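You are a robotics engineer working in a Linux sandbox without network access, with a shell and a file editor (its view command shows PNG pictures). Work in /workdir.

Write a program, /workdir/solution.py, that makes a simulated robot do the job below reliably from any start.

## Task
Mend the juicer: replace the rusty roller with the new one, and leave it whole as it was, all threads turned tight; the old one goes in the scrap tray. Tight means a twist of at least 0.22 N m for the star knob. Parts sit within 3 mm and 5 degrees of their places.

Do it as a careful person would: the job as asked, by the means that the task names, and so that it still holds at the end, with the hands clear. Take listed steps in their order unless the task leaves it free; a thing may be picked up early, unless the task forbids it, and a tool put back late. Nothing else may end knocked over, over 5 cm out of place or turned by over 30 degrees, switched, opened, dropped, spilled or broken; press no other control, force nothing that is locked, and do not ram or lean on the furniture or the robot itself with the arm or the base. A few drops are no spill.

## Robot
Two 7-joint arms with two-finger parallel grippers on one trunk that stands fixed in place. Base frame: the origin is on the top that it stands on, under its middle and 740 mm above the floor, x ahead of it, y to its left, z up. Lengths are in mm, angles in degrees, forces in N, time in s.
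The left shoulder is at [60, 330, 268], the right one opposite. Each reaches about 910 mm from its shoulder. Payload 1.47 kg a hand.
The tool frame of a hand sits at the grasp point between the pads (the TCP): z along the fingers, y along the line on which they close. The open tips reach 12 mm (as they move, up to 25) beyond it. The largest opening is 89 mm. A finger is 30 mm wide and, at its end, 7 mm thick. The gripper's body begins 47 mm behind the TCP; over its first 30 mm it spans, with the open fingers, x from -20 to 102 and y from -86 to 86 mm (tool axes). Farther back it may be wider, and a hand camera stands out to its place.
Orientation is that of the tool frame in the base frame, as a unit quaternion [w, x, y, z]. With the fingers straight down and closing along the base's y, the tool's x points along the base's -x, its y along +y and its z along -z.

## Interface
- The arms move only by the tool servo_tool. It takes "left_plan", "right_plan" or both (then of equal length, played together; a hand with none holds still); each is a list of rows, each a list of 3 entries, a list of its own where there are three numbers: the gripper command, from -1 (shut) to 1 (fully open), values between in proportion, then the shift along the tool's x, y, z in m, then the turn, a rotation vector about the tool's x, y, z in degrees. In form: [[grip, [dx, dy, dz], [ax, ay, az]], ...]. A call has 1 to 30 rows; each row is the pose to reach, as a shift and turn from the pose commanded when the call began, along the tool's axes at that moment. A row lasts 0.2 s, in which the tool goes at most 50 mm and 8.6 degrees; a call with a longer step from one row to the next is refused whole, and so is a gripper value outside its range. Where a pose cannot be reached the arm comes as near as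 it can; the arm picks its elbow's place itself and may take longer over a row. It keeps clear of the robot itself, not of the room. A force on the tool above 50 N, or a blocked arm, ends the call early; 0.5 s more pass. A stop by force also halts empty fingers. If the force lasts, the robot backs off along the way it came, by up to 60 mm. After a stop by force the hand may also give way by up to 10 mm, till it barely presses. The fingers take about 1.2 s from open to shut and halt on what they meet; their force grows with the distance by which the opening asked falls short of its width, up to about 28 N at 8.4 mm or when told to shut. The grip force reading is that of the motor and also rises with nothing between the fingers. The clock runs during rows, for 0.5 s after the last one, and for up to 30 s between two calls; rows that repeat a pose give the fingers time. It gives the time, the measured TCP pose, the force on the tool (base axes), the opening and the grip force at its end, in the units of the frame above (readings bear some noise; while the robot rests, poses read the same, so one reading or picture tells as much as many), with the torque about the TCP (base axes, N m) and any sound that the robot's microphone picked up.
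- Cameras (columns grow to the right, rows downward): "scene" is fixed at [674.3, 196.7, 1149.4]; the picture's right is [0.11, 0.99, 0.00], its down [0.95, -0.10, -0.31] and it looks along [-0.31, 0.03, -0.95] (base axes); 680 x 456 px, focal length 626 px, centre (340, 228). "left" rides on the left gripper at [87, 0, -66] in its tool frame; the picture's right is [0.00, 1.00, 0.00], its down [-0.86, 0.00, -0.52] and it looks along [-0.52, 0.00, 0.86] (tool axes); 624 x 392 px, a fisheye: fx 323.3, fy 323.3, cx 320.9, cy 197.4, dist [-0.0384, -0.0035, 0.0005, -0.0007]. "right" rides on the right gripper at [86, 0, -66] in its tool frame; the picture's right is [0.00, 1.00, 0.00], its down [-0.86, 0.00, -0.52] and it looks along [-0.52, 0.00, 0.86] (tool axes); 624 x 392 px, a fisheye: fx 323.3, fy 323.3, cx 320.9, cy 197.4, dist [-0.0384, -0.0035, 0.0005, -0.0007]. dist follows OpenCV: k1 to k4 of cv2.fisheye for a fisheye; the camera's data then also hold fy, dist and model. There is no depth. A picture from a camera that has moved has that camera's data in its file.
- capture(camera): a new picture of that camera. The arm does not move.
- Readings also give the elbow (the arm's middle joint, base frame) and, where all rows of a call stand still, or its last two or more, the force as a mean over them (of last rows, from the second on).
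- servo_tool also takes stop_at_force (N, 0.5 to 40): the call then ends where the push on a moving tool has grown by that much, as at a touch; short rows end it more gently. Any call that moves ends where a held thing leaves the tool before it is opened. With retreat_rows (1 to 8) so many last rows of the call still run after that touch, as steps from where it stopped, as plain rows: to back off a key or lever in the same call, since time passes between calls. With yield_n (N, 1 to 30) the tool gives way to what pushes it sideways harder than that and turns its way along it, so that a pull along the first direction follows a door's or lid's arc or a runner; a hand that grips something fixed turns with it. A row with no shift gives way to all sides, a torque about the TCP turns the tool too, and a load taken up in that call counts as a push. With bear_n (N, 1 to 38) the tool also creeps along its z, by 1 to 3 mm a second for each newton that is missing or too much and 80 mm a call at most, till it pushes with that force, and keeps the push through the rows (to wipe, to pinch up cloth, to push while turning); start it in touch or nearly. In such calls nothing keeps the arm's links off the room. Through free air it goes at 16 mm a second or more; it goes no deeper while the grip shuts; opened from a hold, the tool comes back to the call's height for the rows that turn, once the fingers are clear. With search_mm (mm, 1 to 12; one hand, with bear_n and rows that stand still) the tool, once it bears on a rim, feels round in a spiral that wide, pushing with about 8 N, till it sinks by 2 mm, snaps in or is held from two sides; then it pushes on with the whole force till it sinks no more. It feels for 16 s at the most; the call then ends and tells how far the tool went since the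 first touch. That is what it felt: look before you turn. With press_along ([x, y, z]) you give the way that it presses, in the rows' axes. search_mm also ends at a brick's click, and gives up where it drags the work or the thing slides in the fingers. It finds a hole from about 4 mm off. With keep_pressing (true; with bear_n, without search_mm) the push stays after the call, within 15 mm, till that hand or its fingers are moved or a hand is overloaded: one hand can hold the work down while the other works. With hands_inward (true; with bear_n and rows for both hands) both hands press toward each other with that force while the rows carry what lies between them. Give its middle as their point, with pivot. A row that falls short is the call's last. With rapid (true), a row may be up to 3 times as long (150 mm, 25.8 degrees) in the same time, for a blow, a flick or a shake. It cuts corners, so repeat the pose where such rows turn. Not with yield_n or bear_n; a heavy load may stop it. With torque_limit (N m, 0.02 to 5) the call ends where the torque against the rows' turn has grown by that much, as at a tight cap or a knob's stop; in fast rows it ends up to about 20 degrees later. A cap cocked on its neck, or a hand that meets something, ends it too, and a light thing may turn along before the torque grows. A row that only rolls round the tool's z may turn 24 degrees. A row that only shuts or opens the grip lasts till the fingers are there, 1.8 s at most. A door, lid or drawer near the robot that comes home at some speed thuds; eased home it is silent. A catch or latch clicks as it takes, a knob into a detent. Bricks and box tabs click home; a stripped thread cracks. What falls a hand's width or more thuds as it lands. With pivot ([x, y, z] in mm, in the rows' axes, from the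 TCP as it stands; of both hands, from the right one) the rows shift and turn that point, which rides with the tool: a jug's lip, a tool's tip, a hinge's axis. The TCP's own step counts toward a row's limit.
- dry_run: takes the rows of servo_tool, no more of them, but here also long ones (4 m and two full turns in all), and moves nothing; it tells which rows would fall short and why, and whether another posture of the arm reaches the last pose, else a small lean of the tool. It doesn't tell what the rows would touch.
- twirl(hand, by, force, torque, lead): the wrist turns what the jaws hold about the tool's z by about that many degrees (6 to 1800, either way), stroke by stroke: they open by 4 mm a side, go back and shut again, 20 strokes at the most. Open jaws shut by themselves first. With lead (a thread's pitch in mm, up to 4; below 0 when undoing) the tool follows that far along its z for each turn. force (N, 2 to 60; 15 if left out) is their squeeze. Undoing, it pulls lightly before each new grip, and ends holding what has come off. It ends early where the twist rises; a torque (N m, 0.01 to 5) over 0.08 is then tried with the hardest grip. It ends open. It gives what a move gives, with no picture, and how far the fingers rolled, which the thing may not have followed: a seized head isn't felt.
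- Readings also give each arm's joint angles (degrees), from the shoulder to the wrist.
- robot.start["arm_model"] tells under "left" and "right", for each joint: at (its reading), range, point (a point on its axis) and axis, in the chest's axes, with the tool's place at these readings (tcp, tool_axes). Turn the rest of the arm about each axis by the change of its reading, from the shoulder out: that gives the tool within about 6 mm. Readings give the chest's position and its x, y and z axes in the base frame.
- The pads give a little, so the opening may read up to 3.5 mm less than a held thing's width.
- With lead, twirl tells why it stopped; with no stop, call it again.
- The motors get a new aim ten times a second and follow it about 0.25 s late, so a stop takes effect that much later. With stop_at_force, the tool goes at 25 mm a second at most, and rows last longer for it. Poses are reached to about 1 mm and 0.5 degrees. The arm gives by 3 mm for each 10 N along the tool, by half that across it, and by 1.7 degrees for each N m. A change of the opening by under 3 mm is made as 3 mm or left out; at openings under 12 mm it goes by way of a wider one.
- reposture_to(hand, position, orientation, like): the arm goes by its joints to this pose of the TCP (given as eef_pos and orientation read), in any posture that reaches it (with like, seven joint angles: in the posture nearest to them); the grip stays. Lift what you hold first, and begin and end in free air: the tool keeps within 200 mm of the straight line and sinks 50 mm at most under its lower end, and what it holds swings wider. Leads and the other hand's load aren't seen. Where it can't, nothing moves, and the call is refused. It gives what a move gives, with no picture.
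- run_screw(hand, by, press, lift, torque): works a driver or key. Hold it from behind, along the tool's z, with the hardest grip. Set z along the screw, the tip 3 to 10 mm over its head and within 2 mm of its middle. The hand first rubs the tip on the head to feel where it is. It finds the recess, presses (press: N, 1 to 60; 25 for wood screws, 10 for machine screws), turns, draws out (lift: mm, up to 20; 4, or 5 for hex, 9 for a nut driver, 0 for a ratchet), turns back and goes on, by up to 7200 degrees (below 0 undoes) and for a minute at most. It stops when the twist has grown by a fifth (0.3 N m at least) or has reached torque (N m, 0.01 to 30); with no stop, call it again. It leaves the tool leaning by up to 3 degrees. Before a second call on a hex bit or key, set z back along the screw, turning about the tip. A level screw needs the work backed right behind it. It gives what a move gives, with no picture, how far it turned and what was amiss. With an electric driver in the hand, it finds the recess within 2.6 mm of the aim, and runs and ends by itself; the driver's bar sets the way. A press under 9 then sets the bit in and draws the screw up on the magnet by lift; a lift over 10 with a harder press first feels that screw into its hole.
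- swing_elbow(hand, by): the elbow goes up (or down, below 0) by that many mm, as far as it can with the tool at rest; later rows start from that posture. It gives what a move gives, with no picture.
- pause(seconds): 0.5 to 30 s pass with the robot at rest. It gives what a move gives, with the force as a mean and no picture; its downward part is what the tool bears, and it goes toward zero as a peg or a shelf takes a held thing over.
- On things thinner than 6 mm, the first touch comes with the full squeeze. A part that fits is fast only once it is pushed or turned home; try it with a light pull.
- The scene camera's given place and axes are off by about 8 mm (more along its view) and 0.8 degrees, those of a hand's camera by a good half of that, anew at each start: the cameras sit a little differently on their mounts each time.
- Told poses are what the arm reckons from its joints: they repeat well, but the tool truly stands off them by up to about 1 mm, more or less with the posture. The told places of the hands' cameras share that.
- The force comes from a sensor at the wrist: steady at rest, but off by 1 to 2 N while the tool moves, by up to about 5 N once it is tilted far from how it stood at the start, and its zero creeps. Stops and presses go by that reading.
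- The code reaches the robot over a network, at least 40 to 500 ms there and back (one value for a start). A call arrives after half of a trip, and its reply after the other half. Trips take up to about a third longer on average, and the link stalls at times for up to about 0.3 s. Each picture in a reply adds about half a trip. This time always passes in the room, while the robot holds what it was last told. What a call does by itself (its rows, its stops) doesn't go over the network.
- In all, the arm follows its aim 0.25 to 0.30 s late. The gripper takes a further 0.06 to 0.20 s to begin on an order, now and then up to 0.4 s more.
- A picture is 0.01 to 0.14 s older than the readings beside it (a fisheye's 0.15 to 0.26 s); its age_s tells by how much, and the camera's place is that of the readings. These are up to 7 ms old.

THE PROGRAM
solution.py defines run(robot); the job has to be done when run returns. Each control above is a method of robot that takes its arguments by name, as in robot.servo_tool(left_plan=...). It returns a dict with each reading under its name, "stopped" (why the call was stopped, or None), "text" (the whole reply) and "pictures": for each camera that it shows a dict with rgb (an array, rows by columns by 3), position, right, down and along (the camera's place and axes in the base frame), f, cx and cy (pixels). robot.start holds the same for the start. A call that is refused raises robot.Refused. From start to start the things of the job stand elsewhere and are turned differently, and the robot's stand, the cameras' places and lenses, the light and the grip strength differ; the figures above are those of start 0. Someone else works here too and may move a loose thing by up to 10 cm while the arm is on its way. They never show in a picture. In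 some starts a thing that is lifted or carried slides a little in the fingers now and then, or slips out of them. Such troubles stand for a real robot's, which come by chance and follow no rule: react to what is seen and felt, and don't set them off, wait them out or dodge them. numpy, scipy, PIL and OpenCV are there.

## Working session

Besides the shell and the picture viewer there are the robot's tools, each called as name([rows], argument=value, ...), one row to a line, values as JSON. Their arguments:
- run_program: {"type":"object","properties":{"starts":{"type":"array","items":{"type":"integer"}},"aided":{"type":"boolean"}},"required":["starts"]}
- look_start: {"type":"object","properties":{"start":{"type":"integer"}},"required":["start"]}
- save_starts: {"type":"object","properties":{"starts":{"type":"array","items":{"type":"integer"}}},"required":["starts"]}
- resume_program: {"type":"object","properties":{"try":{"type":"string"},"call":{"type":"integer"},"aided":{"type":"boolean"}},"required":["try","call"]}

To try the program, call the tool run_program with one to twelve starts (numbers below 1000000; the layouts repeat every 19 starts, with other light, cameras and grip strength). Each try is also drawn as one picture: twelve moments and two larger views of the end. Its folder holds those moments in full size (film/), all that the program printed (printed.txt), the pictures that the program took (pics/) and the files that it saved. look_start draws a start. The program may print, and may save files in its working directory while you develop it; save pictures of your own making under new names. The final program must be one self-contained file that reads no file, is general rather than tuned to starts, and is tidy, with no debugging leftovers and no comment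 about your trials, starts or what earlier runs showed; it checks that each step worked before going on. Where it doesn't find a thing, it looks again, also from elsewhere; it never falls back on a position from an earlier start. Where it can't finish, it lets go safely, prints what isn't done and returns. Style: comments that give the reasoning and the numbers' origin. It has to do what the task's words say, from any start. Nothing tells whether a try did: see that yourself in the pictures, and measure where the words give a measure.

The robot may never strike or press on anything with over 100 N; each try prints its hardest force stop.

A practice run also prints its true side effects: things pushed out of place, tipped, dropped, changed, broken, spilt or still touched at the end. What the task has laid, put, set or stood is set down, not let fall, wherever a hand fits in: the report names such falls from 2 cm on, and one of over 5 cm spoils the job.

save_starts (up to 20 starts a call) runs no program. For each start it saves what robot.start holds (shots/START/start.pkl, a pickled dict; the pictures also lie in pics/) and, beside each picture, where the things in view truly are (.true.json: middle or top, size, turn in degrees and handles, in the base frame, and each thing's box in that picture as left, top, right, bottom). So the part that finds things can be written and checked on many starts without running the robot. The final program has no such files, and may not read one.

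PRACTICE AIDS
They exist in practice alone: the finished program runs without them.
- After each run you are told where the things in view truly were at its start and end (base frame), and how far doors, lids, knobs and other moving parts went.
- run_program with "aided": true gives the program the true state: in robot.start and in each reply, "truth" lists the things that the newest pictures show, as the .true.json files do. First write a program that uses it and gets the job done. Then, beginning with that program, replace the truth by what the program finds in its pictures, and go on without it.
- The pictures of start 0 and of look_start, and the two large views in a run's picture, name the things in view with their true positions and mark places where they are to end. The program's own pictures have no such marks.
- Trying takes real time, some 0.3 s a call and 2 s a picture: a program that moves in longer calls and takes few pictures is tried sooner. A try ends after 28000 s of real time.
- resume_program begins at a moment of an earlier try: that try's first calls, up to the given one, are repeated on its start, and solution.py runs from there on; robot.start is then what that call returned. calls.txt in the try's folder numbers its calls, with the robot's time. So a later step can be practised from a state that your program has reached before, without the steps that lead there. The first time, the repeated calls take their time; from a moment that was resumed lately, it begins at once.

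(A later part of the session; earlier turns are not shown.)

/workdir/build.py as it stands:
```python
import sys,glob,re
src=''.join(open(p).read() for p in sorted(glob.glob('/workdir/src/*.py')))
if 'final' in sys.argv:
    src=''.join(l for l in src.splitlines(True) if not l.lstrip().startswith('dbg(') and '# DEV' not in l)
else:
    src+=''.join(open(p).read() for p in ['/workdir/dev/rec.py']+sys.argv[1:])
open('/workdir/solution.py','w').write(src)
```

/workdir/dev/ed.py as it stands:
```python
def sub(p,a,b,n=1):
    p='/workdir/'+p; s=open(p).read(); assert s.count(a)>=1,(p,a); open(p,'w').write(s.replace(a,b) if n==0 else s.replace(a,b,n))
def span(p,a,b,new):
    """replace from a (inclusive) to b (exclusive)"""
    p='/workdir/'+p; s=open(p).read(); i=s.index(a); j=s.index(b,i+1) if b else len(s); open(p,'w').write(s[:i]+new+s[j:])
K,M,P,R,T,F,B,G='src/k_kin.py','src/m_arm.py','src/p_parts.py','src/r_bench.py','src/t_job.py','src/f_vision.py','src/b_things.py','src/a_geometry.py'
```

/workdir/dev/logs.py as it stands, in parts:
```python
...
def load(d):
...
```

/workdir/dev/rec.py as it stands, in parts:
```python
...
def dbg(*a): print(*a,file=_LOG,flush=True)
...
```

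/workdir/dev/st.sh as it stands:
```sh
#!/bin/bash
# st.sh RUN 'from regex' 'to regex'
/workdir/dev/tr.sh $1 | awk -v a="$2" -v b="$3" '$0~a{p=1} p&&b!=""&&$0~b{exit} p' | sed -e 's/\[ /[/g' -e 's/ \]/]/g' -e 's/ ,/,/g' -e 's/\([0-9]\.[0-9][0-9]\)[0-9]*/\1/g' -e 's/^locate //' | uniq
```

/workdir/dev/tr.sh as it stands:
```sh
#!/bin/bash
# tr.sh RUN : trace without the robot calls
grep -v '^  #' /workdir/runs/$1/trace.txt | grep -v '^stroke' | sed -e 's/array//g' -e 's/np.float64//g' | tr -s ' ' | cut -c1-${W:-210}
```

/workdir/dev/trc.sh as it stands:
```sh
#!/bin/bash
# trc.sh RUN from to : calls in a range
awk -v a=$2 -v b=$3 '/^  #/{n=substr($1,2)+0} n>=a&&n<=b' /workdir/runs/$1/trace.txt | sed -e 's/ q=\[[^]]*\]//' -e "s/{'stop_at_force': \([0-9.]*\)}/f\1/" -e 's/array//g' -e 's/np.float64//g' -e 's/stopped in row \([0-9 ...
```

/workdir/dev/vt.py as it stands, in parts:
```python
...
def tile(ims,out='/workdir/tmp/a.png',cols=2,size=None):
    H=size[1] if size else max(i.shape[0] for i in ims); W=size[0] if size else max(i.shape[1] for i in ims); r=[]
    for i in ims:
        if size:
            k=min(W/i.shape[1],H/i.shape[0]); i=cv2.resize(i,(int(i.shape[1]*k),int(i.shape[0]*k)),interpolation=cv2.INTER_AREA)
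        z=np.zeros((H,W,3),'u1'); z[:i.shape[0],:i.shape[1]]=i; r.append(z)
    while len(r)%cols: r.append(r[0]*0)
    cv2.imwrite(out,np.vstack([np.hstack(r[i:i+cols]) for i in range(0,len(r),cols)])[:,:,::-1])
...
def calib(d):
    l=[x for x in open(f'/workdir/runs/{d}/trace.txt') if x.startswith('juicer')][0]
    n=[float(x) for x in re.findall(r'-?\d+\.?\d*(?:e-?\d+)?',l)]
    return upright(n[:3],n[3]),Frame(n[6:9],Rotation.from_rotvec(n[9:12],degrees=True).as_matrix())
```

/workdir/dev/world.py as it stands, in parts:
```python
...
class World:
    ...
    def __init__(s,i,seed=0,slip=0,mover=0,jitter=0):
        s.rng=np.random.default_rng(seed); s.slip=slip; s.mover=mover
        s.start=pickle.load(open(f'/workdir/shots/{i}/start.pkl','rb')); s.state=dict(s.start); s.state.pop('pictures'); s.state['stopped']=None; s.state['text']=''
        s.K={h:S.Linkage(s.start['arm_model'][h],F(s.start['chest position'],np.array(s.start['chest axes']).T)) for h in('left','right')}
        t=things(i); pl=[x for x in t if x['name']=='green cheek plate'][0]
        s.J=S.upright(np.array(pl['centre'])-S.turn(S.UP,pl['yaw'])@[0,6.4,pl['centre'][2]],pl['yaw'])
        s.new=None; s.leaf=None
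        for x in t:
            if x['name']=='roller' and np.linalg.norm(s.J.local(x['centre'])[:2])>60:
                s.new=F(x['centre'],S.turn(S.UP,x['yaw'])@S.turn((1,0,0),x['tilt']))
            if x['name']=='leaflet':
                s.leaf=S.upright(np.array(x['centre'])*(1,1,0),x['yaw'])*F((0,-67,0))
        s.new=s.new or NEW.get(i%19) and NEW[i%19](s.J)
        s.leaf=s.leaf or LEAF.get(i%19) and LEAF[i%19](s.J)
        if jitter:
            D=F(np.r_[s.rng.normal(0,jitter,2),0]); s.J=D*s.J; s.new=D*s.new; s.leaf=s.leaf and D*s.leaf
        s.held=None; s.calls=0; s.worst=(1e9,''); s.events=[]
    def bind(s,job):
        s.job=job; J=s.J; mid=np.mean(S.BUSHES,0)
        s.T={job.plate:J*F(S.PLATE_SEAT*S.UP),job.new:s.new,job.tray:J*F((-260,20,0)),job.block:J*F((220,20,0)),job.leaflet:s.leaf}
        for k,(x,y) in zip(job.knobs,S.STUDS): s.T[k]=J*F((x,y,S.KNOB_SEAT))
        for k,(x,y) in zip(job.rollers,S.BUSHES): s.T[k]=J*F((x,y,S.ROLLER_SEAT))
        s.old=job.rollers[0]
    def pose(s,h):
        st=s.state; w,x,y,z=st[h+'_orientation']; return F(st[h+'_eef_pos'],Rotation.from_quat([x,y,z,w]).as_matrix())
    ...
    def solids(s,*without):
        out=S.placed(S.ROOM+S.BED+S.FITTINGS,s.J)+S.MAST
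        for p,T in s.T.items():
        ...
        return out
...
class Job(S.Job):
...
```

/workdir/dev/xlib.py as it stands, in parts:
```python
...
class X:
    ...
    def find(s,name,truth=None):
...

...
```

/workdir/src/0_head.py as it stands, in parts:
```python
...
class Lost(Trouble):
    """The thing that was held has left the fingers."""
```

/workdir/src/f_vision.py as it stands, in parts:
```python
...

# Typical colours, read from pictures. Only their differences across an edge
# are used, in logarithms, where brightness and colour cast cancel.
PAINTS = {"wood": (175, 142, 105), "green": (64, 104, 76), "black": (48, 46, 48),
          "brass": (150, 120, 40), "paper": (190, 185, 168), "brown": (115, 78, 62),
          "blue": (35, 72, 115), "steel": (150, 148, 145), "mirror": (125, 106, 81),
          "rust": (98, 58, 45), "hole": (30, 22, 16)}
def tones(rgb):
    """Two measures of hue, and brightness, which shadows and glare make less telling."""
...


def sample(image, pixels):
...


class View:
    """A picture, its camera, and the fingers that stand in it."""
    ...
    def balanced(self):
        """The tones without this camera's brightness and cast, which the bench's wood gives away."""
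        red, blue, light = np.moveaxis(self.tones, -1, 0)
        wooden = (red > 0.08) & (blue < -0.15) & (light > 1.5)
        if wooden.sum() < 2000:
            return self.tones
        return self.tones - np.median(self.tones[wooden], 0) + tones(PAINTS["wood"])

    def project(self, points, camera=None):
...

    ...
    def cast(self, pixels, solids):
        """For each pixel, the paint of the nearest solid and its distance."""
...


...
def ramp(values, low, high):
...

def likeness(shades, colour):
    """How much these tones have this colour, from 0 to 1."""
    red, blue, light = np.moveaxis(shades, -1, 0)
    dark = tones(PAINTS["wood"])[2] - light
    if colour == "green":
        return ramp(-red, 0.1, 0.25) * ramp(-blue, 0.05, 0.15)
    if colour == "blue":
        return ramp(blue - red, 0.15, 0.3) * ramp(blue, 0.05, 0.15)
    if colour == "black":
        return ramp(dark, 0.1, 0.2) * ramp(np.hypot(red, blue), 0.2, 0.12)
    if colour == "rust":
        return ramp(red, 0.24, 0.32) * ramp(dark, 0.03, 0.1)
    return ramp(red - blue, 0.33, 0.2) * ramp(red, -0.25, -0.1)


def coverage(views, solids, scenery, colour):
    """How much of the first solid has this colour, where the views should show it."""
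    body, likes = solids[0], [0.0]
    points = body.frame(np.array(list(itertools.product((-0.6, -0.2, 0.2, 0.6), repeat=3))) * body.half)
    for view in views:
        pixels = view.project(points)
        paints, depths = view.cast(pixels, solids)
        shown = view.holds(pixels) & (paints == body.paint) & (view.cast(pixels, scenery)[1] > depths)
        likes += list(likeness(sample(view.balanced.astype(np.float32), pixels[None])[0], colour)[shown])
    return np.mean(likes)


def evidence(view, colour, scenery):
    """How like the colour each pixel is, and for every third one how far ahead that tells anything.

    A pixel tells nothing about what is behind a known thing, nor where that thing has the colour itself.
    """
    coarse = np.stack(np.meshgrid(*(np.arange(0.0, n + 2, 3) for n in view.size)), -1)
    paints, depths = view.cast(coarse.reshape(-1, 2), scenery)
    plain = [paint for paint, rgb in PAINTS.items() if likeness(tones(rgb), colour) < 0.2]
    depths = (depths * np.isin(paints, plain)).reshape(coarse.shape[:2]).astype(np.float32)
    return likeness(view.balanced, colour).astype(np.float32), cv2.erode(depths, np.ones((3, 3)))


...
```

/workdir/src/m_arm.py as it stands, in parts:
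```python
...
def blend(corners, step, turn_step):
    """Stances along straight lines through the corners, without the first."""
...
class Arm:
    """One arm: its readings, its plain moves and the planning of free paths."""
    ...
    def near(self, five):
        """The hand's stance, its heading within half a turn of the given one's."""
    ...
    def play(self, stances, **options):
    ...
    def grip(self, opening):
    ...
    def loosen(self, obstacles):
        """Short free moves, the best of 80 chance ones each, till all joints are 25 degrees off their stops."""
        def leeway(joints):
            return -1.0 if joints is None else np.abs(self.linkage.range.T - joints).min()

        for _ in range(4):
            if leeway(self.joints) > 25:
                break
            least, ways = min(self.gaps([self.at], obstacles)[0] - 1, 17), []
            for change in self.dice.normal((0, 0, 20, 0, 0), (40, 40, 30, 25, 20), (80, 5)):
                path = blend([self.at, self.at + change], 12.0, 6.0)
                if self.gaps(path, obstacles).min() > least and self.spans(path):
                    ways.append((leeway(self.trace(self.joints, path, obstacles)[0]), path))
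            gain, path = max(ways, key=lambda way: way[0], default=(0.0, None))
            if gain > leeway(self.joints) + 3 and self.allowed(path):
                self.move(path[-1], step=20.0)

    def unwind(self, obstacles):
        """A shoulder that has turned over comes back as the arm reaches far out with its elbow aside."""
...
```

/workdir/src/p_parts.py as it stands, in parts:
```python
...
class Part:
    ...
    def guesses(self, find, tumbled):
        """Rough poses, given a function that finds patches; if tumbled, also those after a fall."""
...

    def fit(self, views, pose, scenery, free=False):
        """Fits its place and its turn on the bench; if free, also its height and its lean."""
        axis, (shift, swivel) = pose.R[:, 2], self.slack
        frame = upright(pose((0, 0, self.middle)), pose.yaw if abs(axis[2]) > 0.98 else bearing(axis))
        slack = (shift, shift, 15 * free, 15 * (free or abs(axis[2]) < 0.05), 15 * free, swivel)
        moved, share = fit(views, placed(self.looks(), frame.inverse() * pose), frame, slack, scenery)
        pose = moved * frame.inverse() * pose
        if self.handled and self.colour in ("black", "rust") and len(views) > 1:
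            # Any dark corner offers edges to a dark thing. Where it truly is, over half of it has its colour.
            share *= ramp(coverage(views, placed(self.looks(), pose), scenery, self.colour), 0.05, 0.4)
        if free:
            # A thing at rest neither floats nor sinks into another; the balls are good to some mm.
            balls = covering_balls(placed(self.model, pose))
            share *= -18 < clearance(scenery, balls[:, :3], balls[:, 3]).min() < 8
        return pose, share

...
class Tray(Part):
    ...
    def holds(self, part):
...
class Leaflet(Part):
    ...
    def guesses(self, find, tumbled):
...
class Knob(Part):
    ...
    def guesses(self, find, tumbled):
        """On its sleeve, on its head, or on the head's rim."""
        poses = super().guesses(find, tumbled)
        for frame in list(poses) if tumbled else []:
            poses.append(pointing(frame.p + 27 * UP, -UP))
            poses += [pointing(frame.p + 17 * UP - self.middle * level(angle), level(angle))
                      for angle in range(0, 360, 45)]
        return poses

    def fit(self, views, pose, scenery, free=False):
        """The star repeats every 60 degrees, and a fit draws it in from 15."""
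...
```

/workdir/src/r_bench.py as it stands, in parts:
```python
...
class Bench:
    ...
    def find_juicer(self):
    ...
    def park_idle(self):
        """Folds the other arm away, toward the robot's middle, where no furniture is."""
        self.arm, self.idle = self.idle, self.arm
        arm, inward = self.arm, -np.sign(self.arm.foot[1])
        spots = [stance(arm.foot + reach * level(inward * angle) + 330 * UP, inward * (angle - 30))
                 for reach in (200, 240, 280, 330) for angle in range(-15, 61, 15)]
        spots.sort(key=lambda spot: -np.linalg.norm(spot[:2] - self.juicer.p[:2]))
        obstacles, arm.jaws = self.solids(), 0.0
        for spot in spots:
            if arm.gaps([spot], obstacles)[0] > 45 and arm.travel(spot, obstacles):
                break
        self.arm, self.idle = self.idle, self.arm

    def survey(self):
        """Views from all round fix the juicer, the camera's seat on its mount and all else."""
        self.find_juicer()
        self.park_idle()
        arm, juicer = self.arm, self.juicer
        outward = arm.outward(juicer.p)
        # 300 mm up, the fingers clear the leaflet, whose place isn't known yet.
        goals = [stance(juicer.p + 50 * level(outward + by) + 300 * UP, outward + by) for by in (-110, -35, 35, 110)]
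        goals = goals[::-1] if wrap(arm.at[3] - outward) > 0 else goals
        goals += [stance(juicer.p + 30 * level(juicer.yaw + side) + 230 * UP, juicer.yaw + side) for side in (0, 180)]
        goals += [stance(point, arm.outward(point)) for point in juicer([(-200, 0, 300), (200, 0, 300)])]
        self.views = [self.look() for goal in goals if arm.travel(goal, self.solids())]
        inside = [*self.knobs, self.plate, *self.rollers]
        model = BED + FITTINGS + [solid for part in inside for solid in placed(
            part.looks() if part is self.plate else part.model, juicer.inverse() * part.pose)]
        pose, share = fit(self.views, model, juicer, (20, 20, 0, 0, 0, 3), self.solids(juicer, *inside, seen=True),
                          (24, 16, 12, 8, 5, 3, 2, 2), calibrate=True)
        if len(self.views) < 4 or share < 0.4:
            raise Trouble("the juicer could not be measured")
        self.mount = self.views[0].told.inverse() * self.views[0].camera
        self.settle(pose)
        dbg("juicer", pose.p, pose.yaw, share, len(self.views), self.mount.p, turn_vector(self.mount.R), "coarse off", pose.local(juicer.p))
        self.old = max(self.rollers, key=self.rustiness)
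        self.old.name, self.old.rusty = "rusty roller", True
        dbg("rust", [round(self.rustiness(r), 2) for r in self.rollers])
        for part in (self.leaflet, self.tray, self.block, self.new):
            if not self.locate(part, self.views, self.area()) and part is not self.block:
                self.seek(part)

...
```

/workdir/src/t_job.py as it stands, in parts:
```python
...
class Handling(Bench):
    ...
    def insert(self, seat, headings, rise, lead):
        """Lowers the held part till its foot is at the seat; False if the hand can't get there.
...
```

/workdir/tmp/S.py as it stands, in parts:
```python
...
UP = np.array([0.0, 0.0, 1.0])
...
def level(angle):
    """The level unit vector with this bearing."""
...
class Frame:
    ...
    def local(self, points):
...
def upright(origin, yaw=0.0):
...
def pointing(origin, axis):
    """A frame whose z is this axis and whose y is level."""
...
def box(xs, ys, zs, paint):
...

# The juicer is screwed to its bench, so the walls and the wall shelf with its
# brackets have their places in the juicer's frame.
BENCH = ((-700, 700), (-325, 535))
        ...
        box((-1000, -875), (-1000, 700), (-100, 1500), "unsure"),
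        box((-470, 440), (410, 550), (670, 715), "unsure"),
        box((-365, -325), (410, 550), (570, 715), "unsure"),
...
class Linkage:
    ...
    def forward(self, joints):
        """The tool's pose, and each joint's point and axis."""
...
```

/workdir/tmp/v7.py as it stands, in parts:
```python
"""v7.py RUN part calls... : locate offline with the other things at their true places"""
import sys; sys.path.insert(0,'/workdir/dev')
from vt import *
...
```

View /workdir/tmp/a.png

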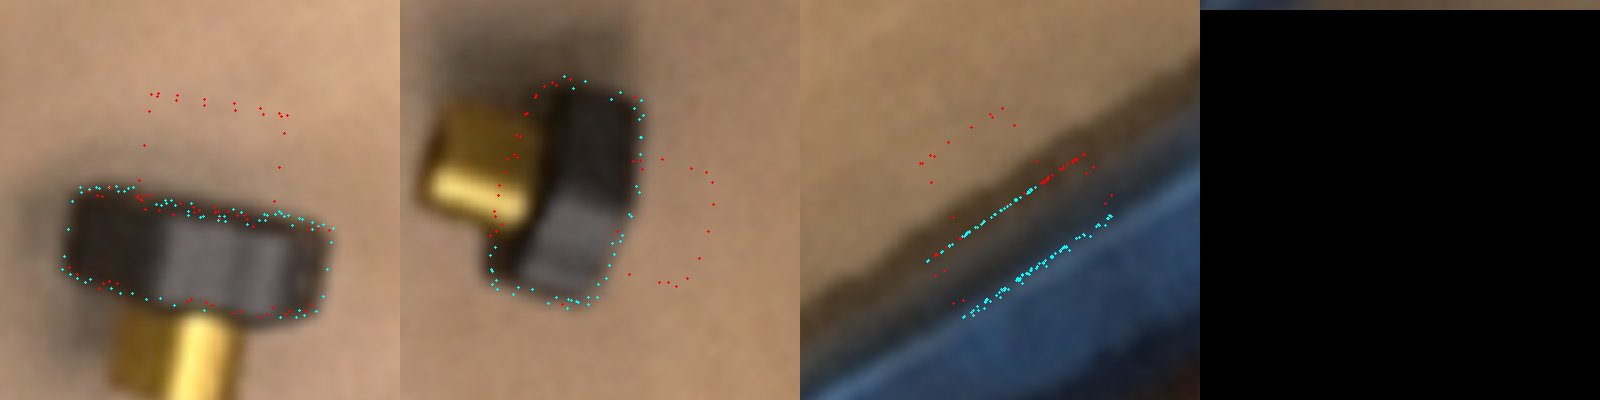

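```bash
cd /workdir; cat > tmp/e.py <<'EOF'
import sys; sys.path.insert(0,'/workdir/dev')
from ed import *
span(F,"def coverage(","def evidence(",'''def coverage(views, solids, scenery):
    """For each of a thing's paints, how much has that colour where it should show; the least of these."""
    inside = np.array(list(itertools.product((-0.55, 0.0, 0.55), repeat=3)))
    points = np.vstack([solid.frame(inside * solid.half) for solid in solids])
    own = np.repeat([solid.paint for solid in solids], len(inside))
    likes = {solid.paint: [] for solid in solids}
    for view in views:
        pixels = view.project(points)
        paints, depths = view.cast(pixels, solids)
        shown = view.holds(pixels) & (paints == own) & (view.cast(pixels, scenery)[1] > depths)
        shades = sample(view.balanced, pixels[None])[0]
        for paint, values in likes.items():
            values += list(likeness(shades[shown & (own == paint)], paint))
    return min((np.mean(values) for values in likes.values() if len(values) > 8 * len(views)), default=0.0)


''')
sub(F,'''    if colour == "rust":''','''    if colour == "brass":
        return ramp(-blue, 0.42, 0.6)
    if colour == "rust":''')
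sub(F,'''        return self.tones - np.median(self.tones[wooden], 0) + tones(PAINTS["wood"])''','''        return self.tones - np.median(self.tones[wooden], 0) + tones(PAINTS["wood"])''')
sub(R,"view.balanced.astype(np.float32)","view.balanced")
sub(P,"scenery, self.colour), 0.05, 0.4)","scenery), 0.05, 0.4)")
span(P,'''        """On its sleeve, on its head, or on the head's rim."""''',"    def fit(self, views, pose, scenery, free=False):\n        \"\"\"The star",'''        """On its sleeve; or on its head or the head's rim, and then the brass sleeve gives it away."""
        poses = super().guesses(find, tumbled)
        for frame in find("brass", (17,), 21)[:2] if tumbled else []:
            poses.append(pointing(frame.p + 27 * UP, -UP))
            poses += [pointing(frame.p + 17 * UP - 7 * level(angle), level(angle)) for angle in range(0, 360, 45)]
        return poses

''')
EOF
python3 tmp/e.py; for a in "k0 263 266" "k1 263 266" "k1 270 273 276" "k0 270 273"; do python3 tmp/v7.py 020_start2 $a; done; python3 -c "
import sys; sys.path.insert(0,'/workdir/dev')
from vt import *
print(tones(np.zeros((2,2,3))).dtype, tones(PAINTS['wood']).dtype)"
```

```text
true [ 78.96 142.11  17.  ] [-0.62 -0.79  0.  ]
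locate star knob 2 44 [0.5, 0.5, 0.49, 0.49, 0.48] (array([ 62.06, 120.44,  15.86]), array([0.63, 0.77, 0.08]), 135.8) None 
True 4.660048961639404
true [-60.48 140.23   0.  ] [0. 0. 1.]
locate star knob 2 45 [0.96, 0.82, 0.82, 0.5, 0.48] (array([-60.11, 140.28,   0.  ]), array([0., 0., 1.]), 4.1) None 
True 4.193333148956299
true [-60.48 140.23   0.  ] [0. 0. 1.]
locate star knob 3 37 [0.68, 0.57, 0.57, 0.05, 0.05] (array([-59.46, 139.77,  -0.  ]), array([0., 0., 1.]), 6.1) None 
True 3.8683454990386963
true [ 78.96 142.11  17.  ] [-0.62 -0.79  0.  ]
locate star knob 2 28 [0.0, 0.0, 0.0, 0.0, 0.0] (array([-84.,  -0., 131.]), array([0., 0., 1.]), 0.0) None 
False 1.6849639415740967
float32 float32
```

```bash
cd /workdir; cat > tmp/w4.py <<'EOF'
import sys; sys.path.insert(0,'/workdir/dev')
import world as Wd, numpy as np
S=Wd.S
for i in range(19):
    W=Wd.W=Wd.World(i); job=Wd.Job(W); W.bind(job); job.find_juicer(); J=W.J; a=job.idle
    el=lambda:J.local(a.linkage.forward(a.joints)[1][3]).round()
    h0,e0=J.local(a.pose.p).round(),el(); t=W.state['t']; job.park_idle()
    print(i,a.hand[0],'foot',J.local(a.foot)[:2].round(),'hand',h0,'elbow',e0,'->',J.local(a.pose.p).round(),el(),round(W.state['t']-t),'s; new',J.local(W.new.p)[:2].round(),'work foot',J.local(job.arm.foot)[:2].round())
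EOF
python3 tmp/w4.py | tr -s ' ' | sed 's/\. / /g; s/\.\]/]/g'
```

```text
0 r foot [-641 -216] hand [-294 -562 357] elbow [-673 -432 470] -> [-499 -357 330] [-690 -509 269] 47 s; new [293 -33] work foot [-174 251]
1 r foot [541 286] hand [ 52 264 420] elbow [460 286 555] -> [341 286 330] [753 270 476] 10 s; new [ 209 -155] work foot [ 74 -181]
2 r foot [591 236] hand [123 236 412] elbow [536 236 560] -> [450 377 330] [739 83 476] 9 s; new [319 27] work foot [ 125 -231]
3 r foot [-642 -266] hand [-202 -192 429] elbow [-606 -259 563] -> [-477 -552 330] [-709 -195 549] 9 s; new [-21 187] work foot [-175 201]
4 l foot [-641 286] hand [-145 255 322] elbow [-571 283 557] -> [-468 386 330] [-739 81 461] 9 s; new [107 129] work foot [-175 -181]
5 l foot [-641 286] hand [-197 206 412] elbow [-604 277 563] -> [-448 337 330] [-753 76 447] 9 s; new [136 38] work foot [-175 -181]
6 l foot [-641 286] hand [-116 330 345] elbow [-539 302 547] -> [-468 386 330] [-709 61 452] 9 s; new [ 233 -113] work foot [-175 -181]
7 r foot [541 286] hand [ 20 334 348] elbow [443 302 549] -> [341 286 330] [751 248 475] 10 s; new [216 137] work foot [ 74 -181]
8 l foot [-641 286] hand [-159 273 362] elbow [-583 285 560] -> [-468 386 330] [-694 53 446] 9 s; new [223 139] work foot [-175 -181]
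9 l foot [-641 286] hand [-207 218 378] elbow [-625 279 565] -> [-468 386 330] [-717 66 454] 9 s; new [315 -49] work foot [-175 -181]
10 l foot [-641 286] hand [-206 216 391] elbow [-621 278 565] -> [-448 338 330] [-753 75 447] 9 s; new [339 -66] work foot [-175 -181]
11 l foot [-641 286] hand [-213 226 445] elbow [-612 280 564] -> [-448 338 330] [-747 70 444] 9 s; new [ 148 -152] work foot [-175 -181]
12 r foot [591 236] hand [ 78 183 348] elbow [501 229 552] -> [450 377 330] [736 80 476] 8 s; new [248 -98] work foot [ 125 -231]
13 r foot [591 236] hand [161 173 437] elbow [563 230 564] -> [418 336 330] [777 133 476] 9 s; new [161 44] work foot [ 124 -231]
14 l foot [-641 286] hand [-118 331 364] elbow [-538 301 547] -> [-468 386 330] [-713 64 453] 9 s; new [ -8 -136] work foot [-175 -181]
15 r foot [541 286] hand [ 95 204 433] elbow [495 277 562] -> [341 286 330] [751 240 475] 8 s; new [ 45 108] work foot [ 74 -181]
16 r foot [541 286] hand [ 53 266 367] elbow [476 284 558] -> [341 286 330] [754 284 476] 9 s; new [ 16 102] work foot [ 74 -181]
17 r foot [591 235] hand [122 235 382] elbow [542 235 562] -> [450 377 330] [728 72 476] 8 s; new [165 -67] work foot [ 124 -231]
18 r foot [541 286] hand [104 216 446] elbow [502 279 563] -> [341 286 330] [749 233 474] 8 s; new [ -32 -122] work foot [ 74 -181]
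```

```bash
cd /workdir; cat > tmp/e.py <<'EOF'
import sys; sys.path.insert(0,'/workdir/dev')
from ed import *
sub(B,'''# The juicer is screwed to its bench, so the walls and the wall shelf with its
# brackets have their places in the juicer's frame.''','''# The juicer is screwed to its bench, so the walls, the canes that lean on one
# and the wall shelf with its brackets have their places in the juicer's frame.''')
sub(B,'''        box((-470, 440), (410, 550)''','''        box((-875, -780), (-1000, -100), (-100, 1500), "unsure"),
        box((-470, 440), (410, 550)''')
sub(R,'''        """Folds the other arm away, toward the robot's middle, where no furniture is."""
''','''        """Folds the other arm away, toward the robot's middle, where no furniture is."""
        if np.linalg.norm((self.idle.pose.p - self.juicer.p)[:2]) > 580:
            return
''')
sub(R,'''        obstacles, arm.jaws = self.solids(), 0.0
''','''        obstacles, arm.jaws = self.solids(), 0.0
        arm.unwind(obstacles)
''')
sub(R,'''        arm, juicer = self.arm, self.juicer
        outward''','''        arm, juicer = self.arm, self.juicer
        arm.unwind(self.solids())
        outward''')
sub(M,"till all joints are 25 degrees off","till all joints are 12 degrees off")
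sub(M,"leeway(self.joints) > 25","leeway(self.joints) > 12")
EOF
python3 tmp/e.py; python3 tmp/w4.py | tr -s ' ' | sed 's/\. / /g; s/\.\]/]/g' | head -5; timeout 500 python3 dev/world.py 0 3 & timeout 500 python3 dev/world.py 18 5 slip=0.7 mover=0.02 jitter=3 seed=1 | cut -c1-200; wait
```

```text
0 r foot [-641 -216] hand [-294 -562 357] elbow [-673 -432 470] -> [-294 -562 357] [-673 -432 470] 0 s; new [293 -33] work foot [-174 251]
1 r foot [541 286] hand [ 52 264 420] elbow [460 286 555] -> [341 286 330] [753 270 476] 10 s; new [ 209 -155] work foot [ 74 -181]
2 r foot [591 236] hand [123 236 412] elbow [536 236 560] -> [450 377 330] [739 83 476] 9 s; new [319 27] work foot [ 125 -231]
3 r foot [-642 -266] hand [-202 -192 429] elbow [-606 -259 563] -> [-202 -192 429] [-606 -259 563] 0 s; new [-21 187] work foot [-175 201]
4 l foot [-641 286] hand [-145 255 322] elbow [-571 283 557] -> [-468 386 330] [-739 81 461] 9 s; new [107 129] work foot [-175 -181]
0 0 DONE ok t=831 cpu=11 rep=59,2.0,55 q5=42 q6=24 worst=3.6  
18 1 DONE ok t=1350 cpu=25 rep=152,2.0,40 q5=76 q6=17 worst=2.7  ['move new roller [ -81.6 -196.7   62. ]', 'drop star knob [-206.  -149.2   27. ] z-1', 'move new roller [ -40.5 -168.7   62. ]', 'drop
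5 1 FAILED putting the rusty roller in the scrap tray: the rusty roller is out of reach NOT OK t=688 cpu=10 rep=78,2.0,33 q5=45 q6=24 worst=3.8  ['move new roller [181.   99.1  41. ]', 'drop star knob
     TROUBLE the thing slipped out of the fingers ['<lambda>', 'take_off', 'stand_up', 'park', 'go_above', 'travel', 'move', 'play', 'call'] 
     TROUBLE the thing slipped out of the fingers ['lift_plate', 'park', 'go_above', 'travel', 'move', 'play', 'call'] 
     TROUBLE the thing slipped out of the fingers ['scrap', 'lay_in_tray', 'travel', 'move', 'play', 'call'] 
     TROUBLE the rusty roller is out of reach ['scrap', 'move_into_open']
3 0 DONE ok t=770 cpu=37 rep=46,1.5,32 q5=33 q6=23 worst=3.6  
```

```bash
cd /workdir; W=170 dev/st.sh 020_start8 'STEP fitting' 'STEP putting the cheek' | head -50; n=$(grep -B1 "slipped out" runs/020_start8/trace.txt | head -1 | sed 's/^  #\([0-9]*\).*/\1/'); W=170 dev/trc.sh 020_start8 $((n-2)) $n | grep '^ #'
```

```text
STEP fitting the new roller
new roller 1 4 [0.66, 0.45, 0.26, 0.24] (([223.32, 137.87, 22.]), ([-0.01, -1., 0.]), -9.4) 0.3 err [-0.4 0.1 -0.] roller tilt 90
new roller 1 4 [0.65, 0.65, 0.25, 0.12] (([223.36, 137.76, 22.]), ([-0., -1., 0.]), -12.8) 0.1 err [-0.5 -0. -0.] roller tilt 90
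grip new roller [-0.62 0. 13.14] [-0.62 0. -0.79]
 held err [0.23 0.41 0.29] tilt 90 slant 38.1
in hand new roller [0. 0. 1.17] 0.58 | [-0.12 0.34 1.05] [0.17 -0.97 -0.02] 0.83
 held err [-0.85 0.25 1.96] tilt 176 slant 39.1
in hand new roller [0. 0. -0.08] 0.85 | [-0.3 0.02 -0.2] [-0.02 -0.39 -0.] 0.85
 held err [-1.72 0.44 2.4] tilt 177 slant 39.1
depth 2.24 [0.04 -0.09 2.24]
new roller 1 5 [0.76, 0.64, 0.29, 0.21, 0.17] (([218.88, 19.26, 65.]), ([0., 0., 1.]), 44.9) 1.5 err [-0.4 1.3 -1.] roller tilt 180
new roller 1 5 [0.64, 0.49, 0.24, 0.21, 0.16] (([218.64, 18.97, 65.]), ([0., 0., 1.]), 44.8) 0.4 err [-0.8 1.2 -1.] roller tilt 180
grip new roller [-0.06 0. 32.7] [0. -0. -1.]
 held err [1.13 0.79 -1.] tilt 180 slant -0.2
TROUBLE the thing slipped out of the fingers ['fit_new_roller', 'pick_up', 'lift', 'feel', 'play', 'call']
new roller 2 20 [0.7, 0.69, 0.66, 0.23, 0.21] (([220.41, 20.57, 66.13]), ([0., 0., 1.]), 0.0) None err [0.6 1.1 0.1] roller tilt 180
new roller 3 21 [0.78, 0.7, 0.7, 0.68, 0.54] (([219.98, 20.53, 66.13]), ([0., 0., 1.]), -0.6) 0.4 err [0.3 1.4 0.1] roller tilt 180
new roller 1 5 [0.83, 0.57, 0.36, 0.21, 0.19] (([219.84, 20.43, 66.13]), ([0., 0., 1.]), -1.0) 0.2 err [0.1 1.4 0.1] roller tilt 180
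new roller 1 5 [0.79, 0.46, 0.27, 0.16, 0.14] (([219.81, 20.29, 66.13]), ([0., 0., 1.]), -1.2) 0.1 err [-0. 1.4 0.1] roller tilt 180
grip new roller [-0.14 0. 33.27] [0.01 -0. -1.]
 held err [1.08 -0.07 0.13] tilt 180 slant -0.3
in hand new roller [0. 0. -0.34] 0.69 | [0.69 0.17 0.45] [0.09 0.32 -0.] 0.83
 held err [0.74 -0.06 0.09] tilt 180 slant -0.3
in hand new roller [0. 0. -0.18] 0.75 | [0.89 -0.14 0.91] [0.02 0.33 -0.] 0.84
 held err [0.81 -0.26 -0.09] tilt 180 slant -0.3
depth 0.40 [-0.01 0.17 0.4]
new roller 1 1 [0.68] (([23.32, -13.33, 82.]), ([0., 0., 1.]), -30.0) 0.7 err [0.2 0.4 -0.] roller tilt 180
 #264 t=518.7 fit_new_roller/reach_for/descend/feel r n=10 f5.0 p=[ 479. -465.8 97.7] h=-18.1 ti=0.2 F=[-0.21 -0.51 0.12] T=[ 0.1 -0.06 0.01] op=71.5 gf=0.2
 #265 t=520.9 fit_new_roller/pick_up/grip r n=1 p=[ 479.1 -465.9 97.7] h=-18.1 ti=0.2 F=[-0.2 -0.46 0.17] T=[0.02 0.03 0.02] op=43.2 gf=27.6
 #266 t=523.1 fit_new_roller/pick_up/lift/feel r n=10 f18.0 p=[ 479.1 -465.9 138.1] h=-18.1 ti=0.2 F=[-0.2 -0.6 -0.2] T=[ 0.1 -0.01 0.01] op=29.3 gf=0.8 STOP 9: the held 
```

```bash
cd /workdir; cat > tmp/v9.py <<'EOF'
import sys; sys.path.insert(0,'/workdir/dev')
from vt import *
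import pickle
ims=[]
for i in (0,3):
    st=pickle.load(open(f'/workdir/shots/{i}/start.pkl','rb')); J,_=calib('020_start0')
    if i==3: J=upright((325,311,0),45)
    for c in ('right',):
        v=View(st['pictures'][c]); im=cv2.resize(v.rgb.astype('u1'),None,fx=1.0,fy=1.0)
        for y in range(-1000,1,100):
            for z in (0,400):
                p=v.project(J((-875,y,z)))
                if v.holds(p[None])[0]: cv2.circle(im,tuple(p.astype(int)),2,(255,0,0) if z else (0,0,255),-1); cv2.putText(im,str(y//100),tuple(p.astype(int)+3),0,0.35,(255,255,255))
        ims.append(im)
tile(ims,cols=2)
EOF
python3 tmp/v9.py
```

```text
(no output)
```

View /workdir/tmp/a.png

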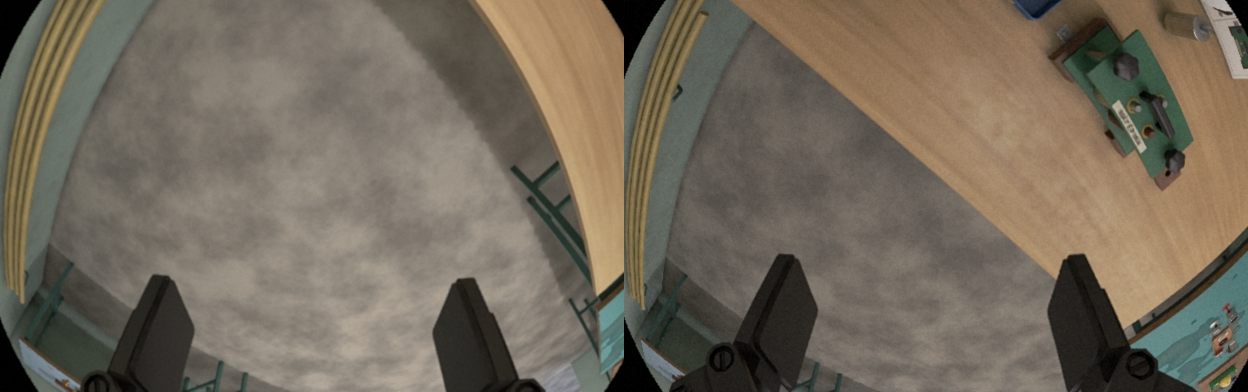

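```bash
cd /workdir; cat > tmp/e.py <<'EOF'
import sys; sys.path.insert(0,'/workdir/dev')
from ed import *
sub(B,"box((-875, -780), (-1000, -100)","box((-875, -780), (-1000, -270)")
sub(B,"the canes that lean on one","the canes that are racked on one")
sub(R,'''                 for reach in (200, 240, 280, 330) for angle in range(-15, 61, 15)]
        spots.sort(key=lambda spot: -np.linalg.norm(spot[:2] - self.juicer.p[:2]))''','''                 for reach in (200, 240, 280, 330, 400) for angle in range(-15, 61, 15)]
        spots.sort(key=lambda spot: -np.linalg.norm(spot[:2] - self.juicer.p[:2]))''')
EOF
python3 tmp/e.py; python3 tmp/w4.py | tr -s ' ' | sed 's/\. / /g; s/\.\]/]/g' | cut -c1-110 | sed -n '2,6p;14p'
```

```text
1 r foot [541 286] hand [ 52 264 420] elbow [460 286 555] -> [341 286 330] [753 270 476] 10 s; new [ 209 -155]
2 r foot [591 236] hand [123 236 412] elbow [536 236 560] -> [450 377 330] [739 83 476] 9 s; new [319 27] work
3 r foot [-642 -266] hand [-202 -192 429] elbow [-606 -259 563] -> [-442 -612 330] [-629 -229 563] 11 s; new [
4 l foot [-641 286] hand [-145 255 322] elbow [-571 283 557] -> [-468 386 330] [-739 81 461] 9 s; new [107 129
5 l foot [-641 286] hand [-197 206 412] elbow [-604 277 563] -> [-448 337 330] [-753 76 447] 9 s; new [136 38]
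13 r foot [591 236] hand [161 173 437] elbow [563 230 564] -> [418 336 330] [777 133 476] 9 s; new [161 44] wo
```

```bash
cd /workdir; cat > dev/e8.py <<'EOF'

# ---- experiment: deliberate drops while carrying ----
_run=run
def run(robot):
    rng=np.random.default_rng(int(robot.start['pictures']['scene']['rgb'].sum())%100000)
    S={'left':None,'n':0,'count':{}}
    _hold,_move=Handling.hold,Arm.move
    def hold(self,part):
        _hold(self,part)
        c=S['count'].get(part.name,0); most={'star knob':3,'cheek plate':0}.get(part.name,1)
        S['left']=int(rng.integers(3,16)) if c<most and rng.random()<0.6 else None; S['part']=part.name
    def move(self,*corners,step=40.0):
        if self.load and S['left'] is not None:
            st=blend([self.near(corners[0]),*corners],step,8.0)
            if len(st)>S['left']:
                k=S['left']; S['left']=None; S['count'][S['part']]=S['count'].get(S['part'],0)+1
                if k>0: self.play(st[:k])
                self.load=[]; self.grip(self.opening+20); dbg('DROPPED',S['part'],self.at)
                raise Lost('dropped on purpose')
            S['left']-=len(st)
        return _move(self,*corners,step=step)
    Handling.hold,Arm.move=hold,move
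    _run(robot)
EOF
python3 build.py dev/e8.py
```

```text
(no output)
```

run_program(starts=[12,13,14,15,16,3,6,18], aided=true)

```text
start 12: the program ran to its end; ended at 1723 s after 1040 calls; force stops 0; side effects: cane roller worn was dropped, not set down; picture: runs/021_start12/film.png
truly, at the start (base frame, mm): roller middle [318.0, 281.0, 82.0], turned -135.0 degrees; roller middle [67.0, 148.0, 62.0], turned 141.0 degrees; roller middle [330.0, 236.0, 82.0], turned -135.0 degrees; green cheek plate middle [316.0, 250.0, 145.0], turned -135.0 degrees; star knob middle [370.0, 314.0, 145.0], turned -135.0 degrees; star knob middle [252.0, 195.0, 145.0], turned -135.0 degrees; rusty roller middle [285.0, 248.0, 82.0], turned -135.0 degrees; cane scrap top [509.0, 424.0, 4.0], turned -135.0 degrees; leaflet middle [600.0, 78.0, 133.0], turned -126.0 degrees; scrap tray middle [509.0, 424.0, 18.0], turned -135.0 degrees
truly, at the end (base frame, mm): roller middle [318.0, 281.0, 82.0], turned -135.0 degrees; roller middle [67.0, 148.0, 62.0], turned 141.0 degrees; roller middle [330.0, 235.0, 82.0], turned -135.0 degrees; green cheek plate middle [287.0, 478.0, 22.0], turned -135.0 degrees; star knob middle [411.0, 128.0, 14.0], turned 65.0 degrees; star knob middle [466.0, 212.0, 14.0], turned -112.0 degrees; rusty roller middle [174.0, 303.0, 22.0], turned -41.0 degrees; cane scrap top [509.0, 424.0, 4.0], turned -135.0 degrees; scrap tray middle [509.0, 424.0, 18.0], turned -135.0 degrees
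Stopped, because the hand could not get round the rusty roller. Not done: putting the rusty roller in the scrap tray; fitting the new roller; putting the cheek plate back; tightening the first star knob; tightening the second star knob; seeing that the rusty roller is still in the tray.

start 13: the program ran to its end; ended at 947 s after 498 calls; force stops 0; side effects: cane roller worn was dropped, not set down; picture: runs/021_start13/film.png
truly, at the start (base frame, mm): roller middle [318.0, 281.0, 82.0], turned -135.0 degrees; roller middle [229.0, 110.0, 62.0], turned -74.0 degrees; roller middle [330.0, 236.0, 82.0], turned -135.0 degrees; green cheek plate middle [316.0, 250.0, 145.0], turned -135.0 degrees; star knob middle [370.0, 314.0, 145.0], turned -135.0 degrees; star knob middle [252.0, 195.0, 145.0], turned -135.0 degrees; rusty roller middle [285.0, 248.0, 82.0], turned -135.0 degrees; cane scrap top [509.0, 424.0, 4.0], turned -135.0 degrees; leaflet middle [464.0, 4.0, 133.0], turned -150.0 degrees; scrap tray middle [509.0, 424.0, 18.0], turned -135.0 degrees
truly, at the end (base frame, mm): roller middle [318.0, 281.0, 82.0], turned -140.0 degrees; roller middle [229.0, 110.0, 62.0], turned -74.0 degrees; roller middle [330.0, 236.0, 82.0], turned -133.0 degrees; green cheek plate middle [287.0, 476.0, 22.0], turned -135.0 degrees; star knob middle [453.0, 197.0, 14.0], turned 77.0 degrees; star knob middle [382.0, 155.0, 14.0], turned 73.0 degrees; rusty roller middle [288.0, 198.0, 64.0], turned -149.0 degrees; cane scrap top [509.0, 424.0, 4.0], turned -135.0 degrees; leaflet middle [464.0, 4.0, 133.0], turned -150.0 degrees; scrap tray middle [509.0, 424.0, 18.0], turned -135.0 degrees
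Stopped, because the fingers did not shut on the rusty roller. Not done: putting the rusty roller in the scrap tray; fitting the new roller; putting the cheek plate back; tightening the first star knob; tightening the second star knob; seeing that the rusty roller is still in the tray.

start 14: the program ran to its end; ended at 453 s after 195 calls; force stops 0; side effects: none; picture: runs/021_start14/film.png
truly, at the start (base frame, mm): roller middle [285.0, -318.0, 82.0], turned -45.0 degrees; roller middle [210.0, -416.0, 62.0], turned -98.0 degrees; roller middle [330.0, -306.0, 82.0], turned -45.0 degrees; green cheek plate middle [316.0, -321.0, 145.0], turned -45.0 degrees; star knob middle [252.0, -266.0, 145.0], turned -45.0 degrees; star knob middle [370.0, -385.0, 145.0], turned -45.0 degrees; rusty roller middle [318.0, -352.0, 82.0], turned -45.0 degrees; cane scrap top [141.0, -127.0, 4.0], turned -45.0 degrees; leaflet middle [516.0, -65.0, 133.0], turned -27.0 degrees
truly, at the end (base frame, mm): roller middle [285.0, -318.0, 82.0], turned -45.0 degrees; roller middle [210.0, -416.0, 62.0], turned -98.0 degrees; roller middle [330.0, -306.0, 82.0], turned -45.0 degrees; green cheek plate middle [316.0, -321.0, 145.0], turned -45.0 degrees; star knob middle [430.0, -447.0, 17.0], turned 36.0 degrees; star knob middle [370.0, -385.0, 145.0], turned -45.0 degrees; rusty roller middle [318.0, -352.0, 82.0], turned -45.0 degrees; cane scrap top [141.0, -127.0, 4.0], turned -45.0 degrees; leaflet middle [516.0, -65.0, 133.0], turned -27.0 degrees
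Stopped, because the star knob is out of reach. Not done: taking off the first star knob; taking off the second star knob; lifting off the cheek plate; putting the rusty roller in the scrap tray; fitting the new roller; putting the cheek plate back; tightening the first star knob; tightening the second star knob; seeing that the rusty roller is still in the tray.

start 15: the program ran to its end; ended at 529 s after 295 calls; force stops 1, the hardest at 69 N; side effects: none; picture: runs/021_start15/film.png
truly, at the start (base frame, mm): roller middle [247.0, 281.0, 82.0], turned -135.0 degrees; roller middle [285.0, 146.0, 62.0], turned 71.0 degrees; roller middle [260.0, 235.0, 82.0], turned -135.0 degrees; green cheek plate middle [245.0, 250.0, 145.0], turned -135.0 degrees; star knob middle [300.0, 314.0, 145.0], turned -135.0 degrees; star knob middle [181.0, 195.0, 145.0], turned -135.0 degrees; rusty roller middle [214.0, 248.0, 82.0], turned -135.0 degrees; cane scrap top [438.0, 424.0, 4.0], turned -135.0 degrees; scrap tray middle [438.0, 424.0, 18.0], turned -135.0 degrees; leaflet middle [442.0, 12.0, 133.0], turned -146.0 degrees
truly, at the end (base frame, mm): roller middle [247.0, 281.0, 82.0], turned -135.0 degrees; roller middle [285.0, 146.0, 62.0], turned 71.0 degrees; roller middle [260.0, 235.0, 82.0], turned -135.0 degrees; green cheek plate middle [245.0, 250.0, 145.0], turned -135.0 degrees; star knob middle [309.0, 229.0, 17.0], turned 94.0 degrees; star knob middle [181.0, 195.0, 145.0], turned -134.0 degrees; rusty roller middle [214.0, 248.0, 82.0], turned -135.0 degrees; cane scrap top [438.0, 424.0, 4.0], turned -135.0 degrees; leaflet middle [442.0, 12.0, 133.0], turned -146.0 degrees; scrap tray middle [438.0, 424.0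, 18.0], turned -135.0 degrees
Stopped, because the star knob is out of reach. Not done: taking off the first star knob; taking off the second star knob; lifting off the cheek plate; putting the rusty roller in the scrap tray; fitting the new roller; putting the cheek plate back; tightening the first star knob; tightening the second star knob; seeing that the rusty roller is still in the tray.

start 16: the program ran to its end; ended at 1056 s after 570 calls; force stops 0; side effects: cane scrap was pushed out of place; picture: runs/021_start16/film.png
truly, at the start (base frame, mm): roller middle [247.0, 281.0, 82.0], turned -135.0 degrees; roller middle [301.0, 171.0, 62.0], turned -180.0 degrees; roller middle [259.0, 235.0, 82.0], turned -135.0 degrees; green cheek plate middle [245.0, 250.0, 145.0], turned -135.0 degrees; star knob middle [300.0, 314.0, 145.0], turned -135.0 degrees; star knob middle [181.0, 195.0, 145.0], turned -135.0 degrees; rusty roller middle [214.0, 248.0, 82.0], turned -135.0 degrees; cane scrap top [438.0, 424.0, 4.0], turned -135.0 degrees; leaflet middle [566.0, 113.0, 133.0], turned -130.0 degrees; scrap tray middle [438.0, 424.0, 18.0], turned -135.0 degrees
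truly, at the end (base frame, mm): roller middle [247.0, 281.0, 82.0], turned -135.0 degrees; roller middle [214.0, 248.0, 82.0], turned -132.0 degrees; roller middle [259.0, 236.0, 82.0], turned -135.0 degrees; green cheek plate middle [245.0, 250.0, 145.0], turned -135.0 degrees; star knob middle [300.0, 314.0, 145.0], turned 63.0 degrees; star knob middle [181.0, 195.0, 145.0], turned 27.0 degrees; rusty roller middle [610.0, 616.0, 26.0], turned 143.0 degrees; cane scrap top [608.0, 610.0, 4.0], turned -127.0 degrees; scrap tray middle [608.0, 610.0, 18.0], turned -127.0 degrees
The juicer is mended, and the rusty roller is in the scrap tray.

start 3: the program ran to its end; ended at 703 s after 378 calls; force stops 0; side effects: cane roller worn was dropped, not set down; picture: runs/021_start3/film.png
truly, at the start (base frame, mm): roller middle [318.0, 285.0, 82.0], turned 45.0 degrees; roller middle [178.0, 429.0, 62.0], turned -94.0 degrees; roller middle [306.0, 330.0, 82.0], turned 45.0 degrees; green cheek plate middle [321.0, 316.0, 145.0], turned 45.0 degrees; star knob middle [266.0, 252.0, 145.0], turned 45.0 degrees; star knob middle [385.0, 371.0, 145.0], turned 45.0 degrees; rusty roller middle [352.0, 318.0, 82.0], turned 45.0 degrees; cane scrap top [127.0, 141.0, 4.0], turned 45.0 degrees
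truly, at the end (base frame, mm): roller middle [318.0, 285.0, 82.0], turned 44.0 degrees; roller middle [178.0, 429.0, 62.0], turned -94.0 degrees; roller middle [306.0, 330.0, 82.0], turned 45.0 degrees; green cheek plate middle [450.0, 187.0, 22.0], turned 46.0 degrees; star knob middle [312.0, 524.0, 14.0], turned -29.0 degrees; star knob middle [283.0, 69.0, 14.0], turned -143.0 degrees; rusty roller middle [339.0, 222.0, 22.0], turned 134.0 degrees; cane scrap top [127.0, 141.0, 4.0], turned 45.0 degrees; scrap tray middle [127.0, 141.0, 18.0], turned 45.0 degrees
Stopped, because the fingers did not shut on the rusty roller. Not done: putting the rusty roller in the scrap tray; fitting the new roller; putting the cheek plate back; tightening the first star knob; tightening the second star knob; seeing that the rusty roller is still in the tray.

start 6: the program ran to its end; ended at 482 s after 252 calls; force stops 0; side effects: none; picture: runs/021_start6/film.png
truly, at the start (base frame, mm): roller middle [285.0, -318.0, 82.0], turned -45.0 degrees; roller middle [396.0, -570.0, 62.0], turned -64.0 degrees; roller middle [330.0, -306.0, 82.0], turned -45.0 degrees; green cheek plate middle [316.0, -321.0, 145.0], turned -45.0 degrees; star knob middle [252.0, -266.0, 145.0], turned -45.0 degrees; star knob middle [370.0, -385.0, 145.0], turned -45.0 degrees; rusty roller middle [318.0, -352.0, 82.0], turned -45.0 degrees; cane scrap top [141.0, -127.0, 4.0], turned -45.0 degrees; leaflet middle [611.0, -148.0, 133.0], turned -28.0 degrees
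truly, at the end (base frame, mm): roller middle [285.0, -318.0, 82.0], turned -45.0 degrees; roller middle [396.0, -570.0, 62.0], turned -64.0 degrees; roller middle [330.0, -306.0, 82.0], turned -45.0 degrees; green cheek plate middle [316.0, -321.0, 145.0], turned -45.0 degrees; star knob middle [437.0, -256.0, 14.0], turned 179.0 degrees; star knob middle [272.0, -363.0, 15.0], turned -64.0 degrees; rusty roller middle [318.0, -352.0, 82.0], turned -45.0 degrees; cane scrap top [141.0, -127.0, 4.0], turned -45.0 degrees; scrap tray middle [141.0, -127.0, 18.0], turned -45.0 degrees; leaflet middle [611.0, -148.0, 133.0], turned -28.0 degrees
Stopped, because the star knob is out of reach. Not done: taking off the second star knob; lifting off the cheek plate; putting the rusty roller in the scrap tray; fitting the new roller; putting the cheek plate back; tightening the first star knob; tightening the second star knob; seeing that the rusty roller is still in the tray.

start 18: the program ran to its end; ended at 1271 s after 696 calls; force stops 0; side effects: none; picture: runs/021_start18/film.png
truly, at the start (base frame, mm): roller middle [247.0, 281.0, 82.0], turned -135.0 degrees; roller middle [177.0, 363.0, 62.0], turned 72.0 degrees; roller middle [260.0, 235.0, 82.0], turned -135.0 degrees; green cheek plate middle [245.0, 250.0, 145.0], turned -135.0 degrees; star knob middle [300.0, 314.0, 145.0], turned -135.0 degrees; star knob middle [181.0, 195.0, 145.0], turned -135.0 degrees; rusty roller middle [214.0, 248.0, 82.0], turned -135.0 degrees; cane scrap top [438.0, 424.0, 4.0], turned -135.0 degrees; leaflet middle [464.0, 58.0, 133.0], turned -134.0 degrees; scrap tray middle [438.0, 424.0, 18.0], turned -135.0 degrees
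truly, at the end (base frame, mm): roller middle [247.0, 281.0, 82.0], turned -135.0 degrees; roller middle [214.0, 248.0, 82.0], turned 115.0 degrees; roller middle [259.0, 236.0, 82.0], turned -135.0 degrees; green cheek plate middle [245.0, 250.0, 145.0], turned -135.0 degrees; star knob middle [300.0, 314.0, 145.0], turned 177.0 degrees; star knob middle [303.0, 48.0, 16.0], turned -85.0 degrees; rusty roller middle [435.0, 425.0, 26.0], turned -45.0 degrees; cane scrap top [437.0, 427.0, 4.0], turned -136.0 degrees; leaflet middle [467.0, 52.0, 133.0], turned -136.0 degrees
Stopped, because the star knob is out of reach. Not done: tightening the second star knob; seeing that the rusty roller is still in the tray.
```

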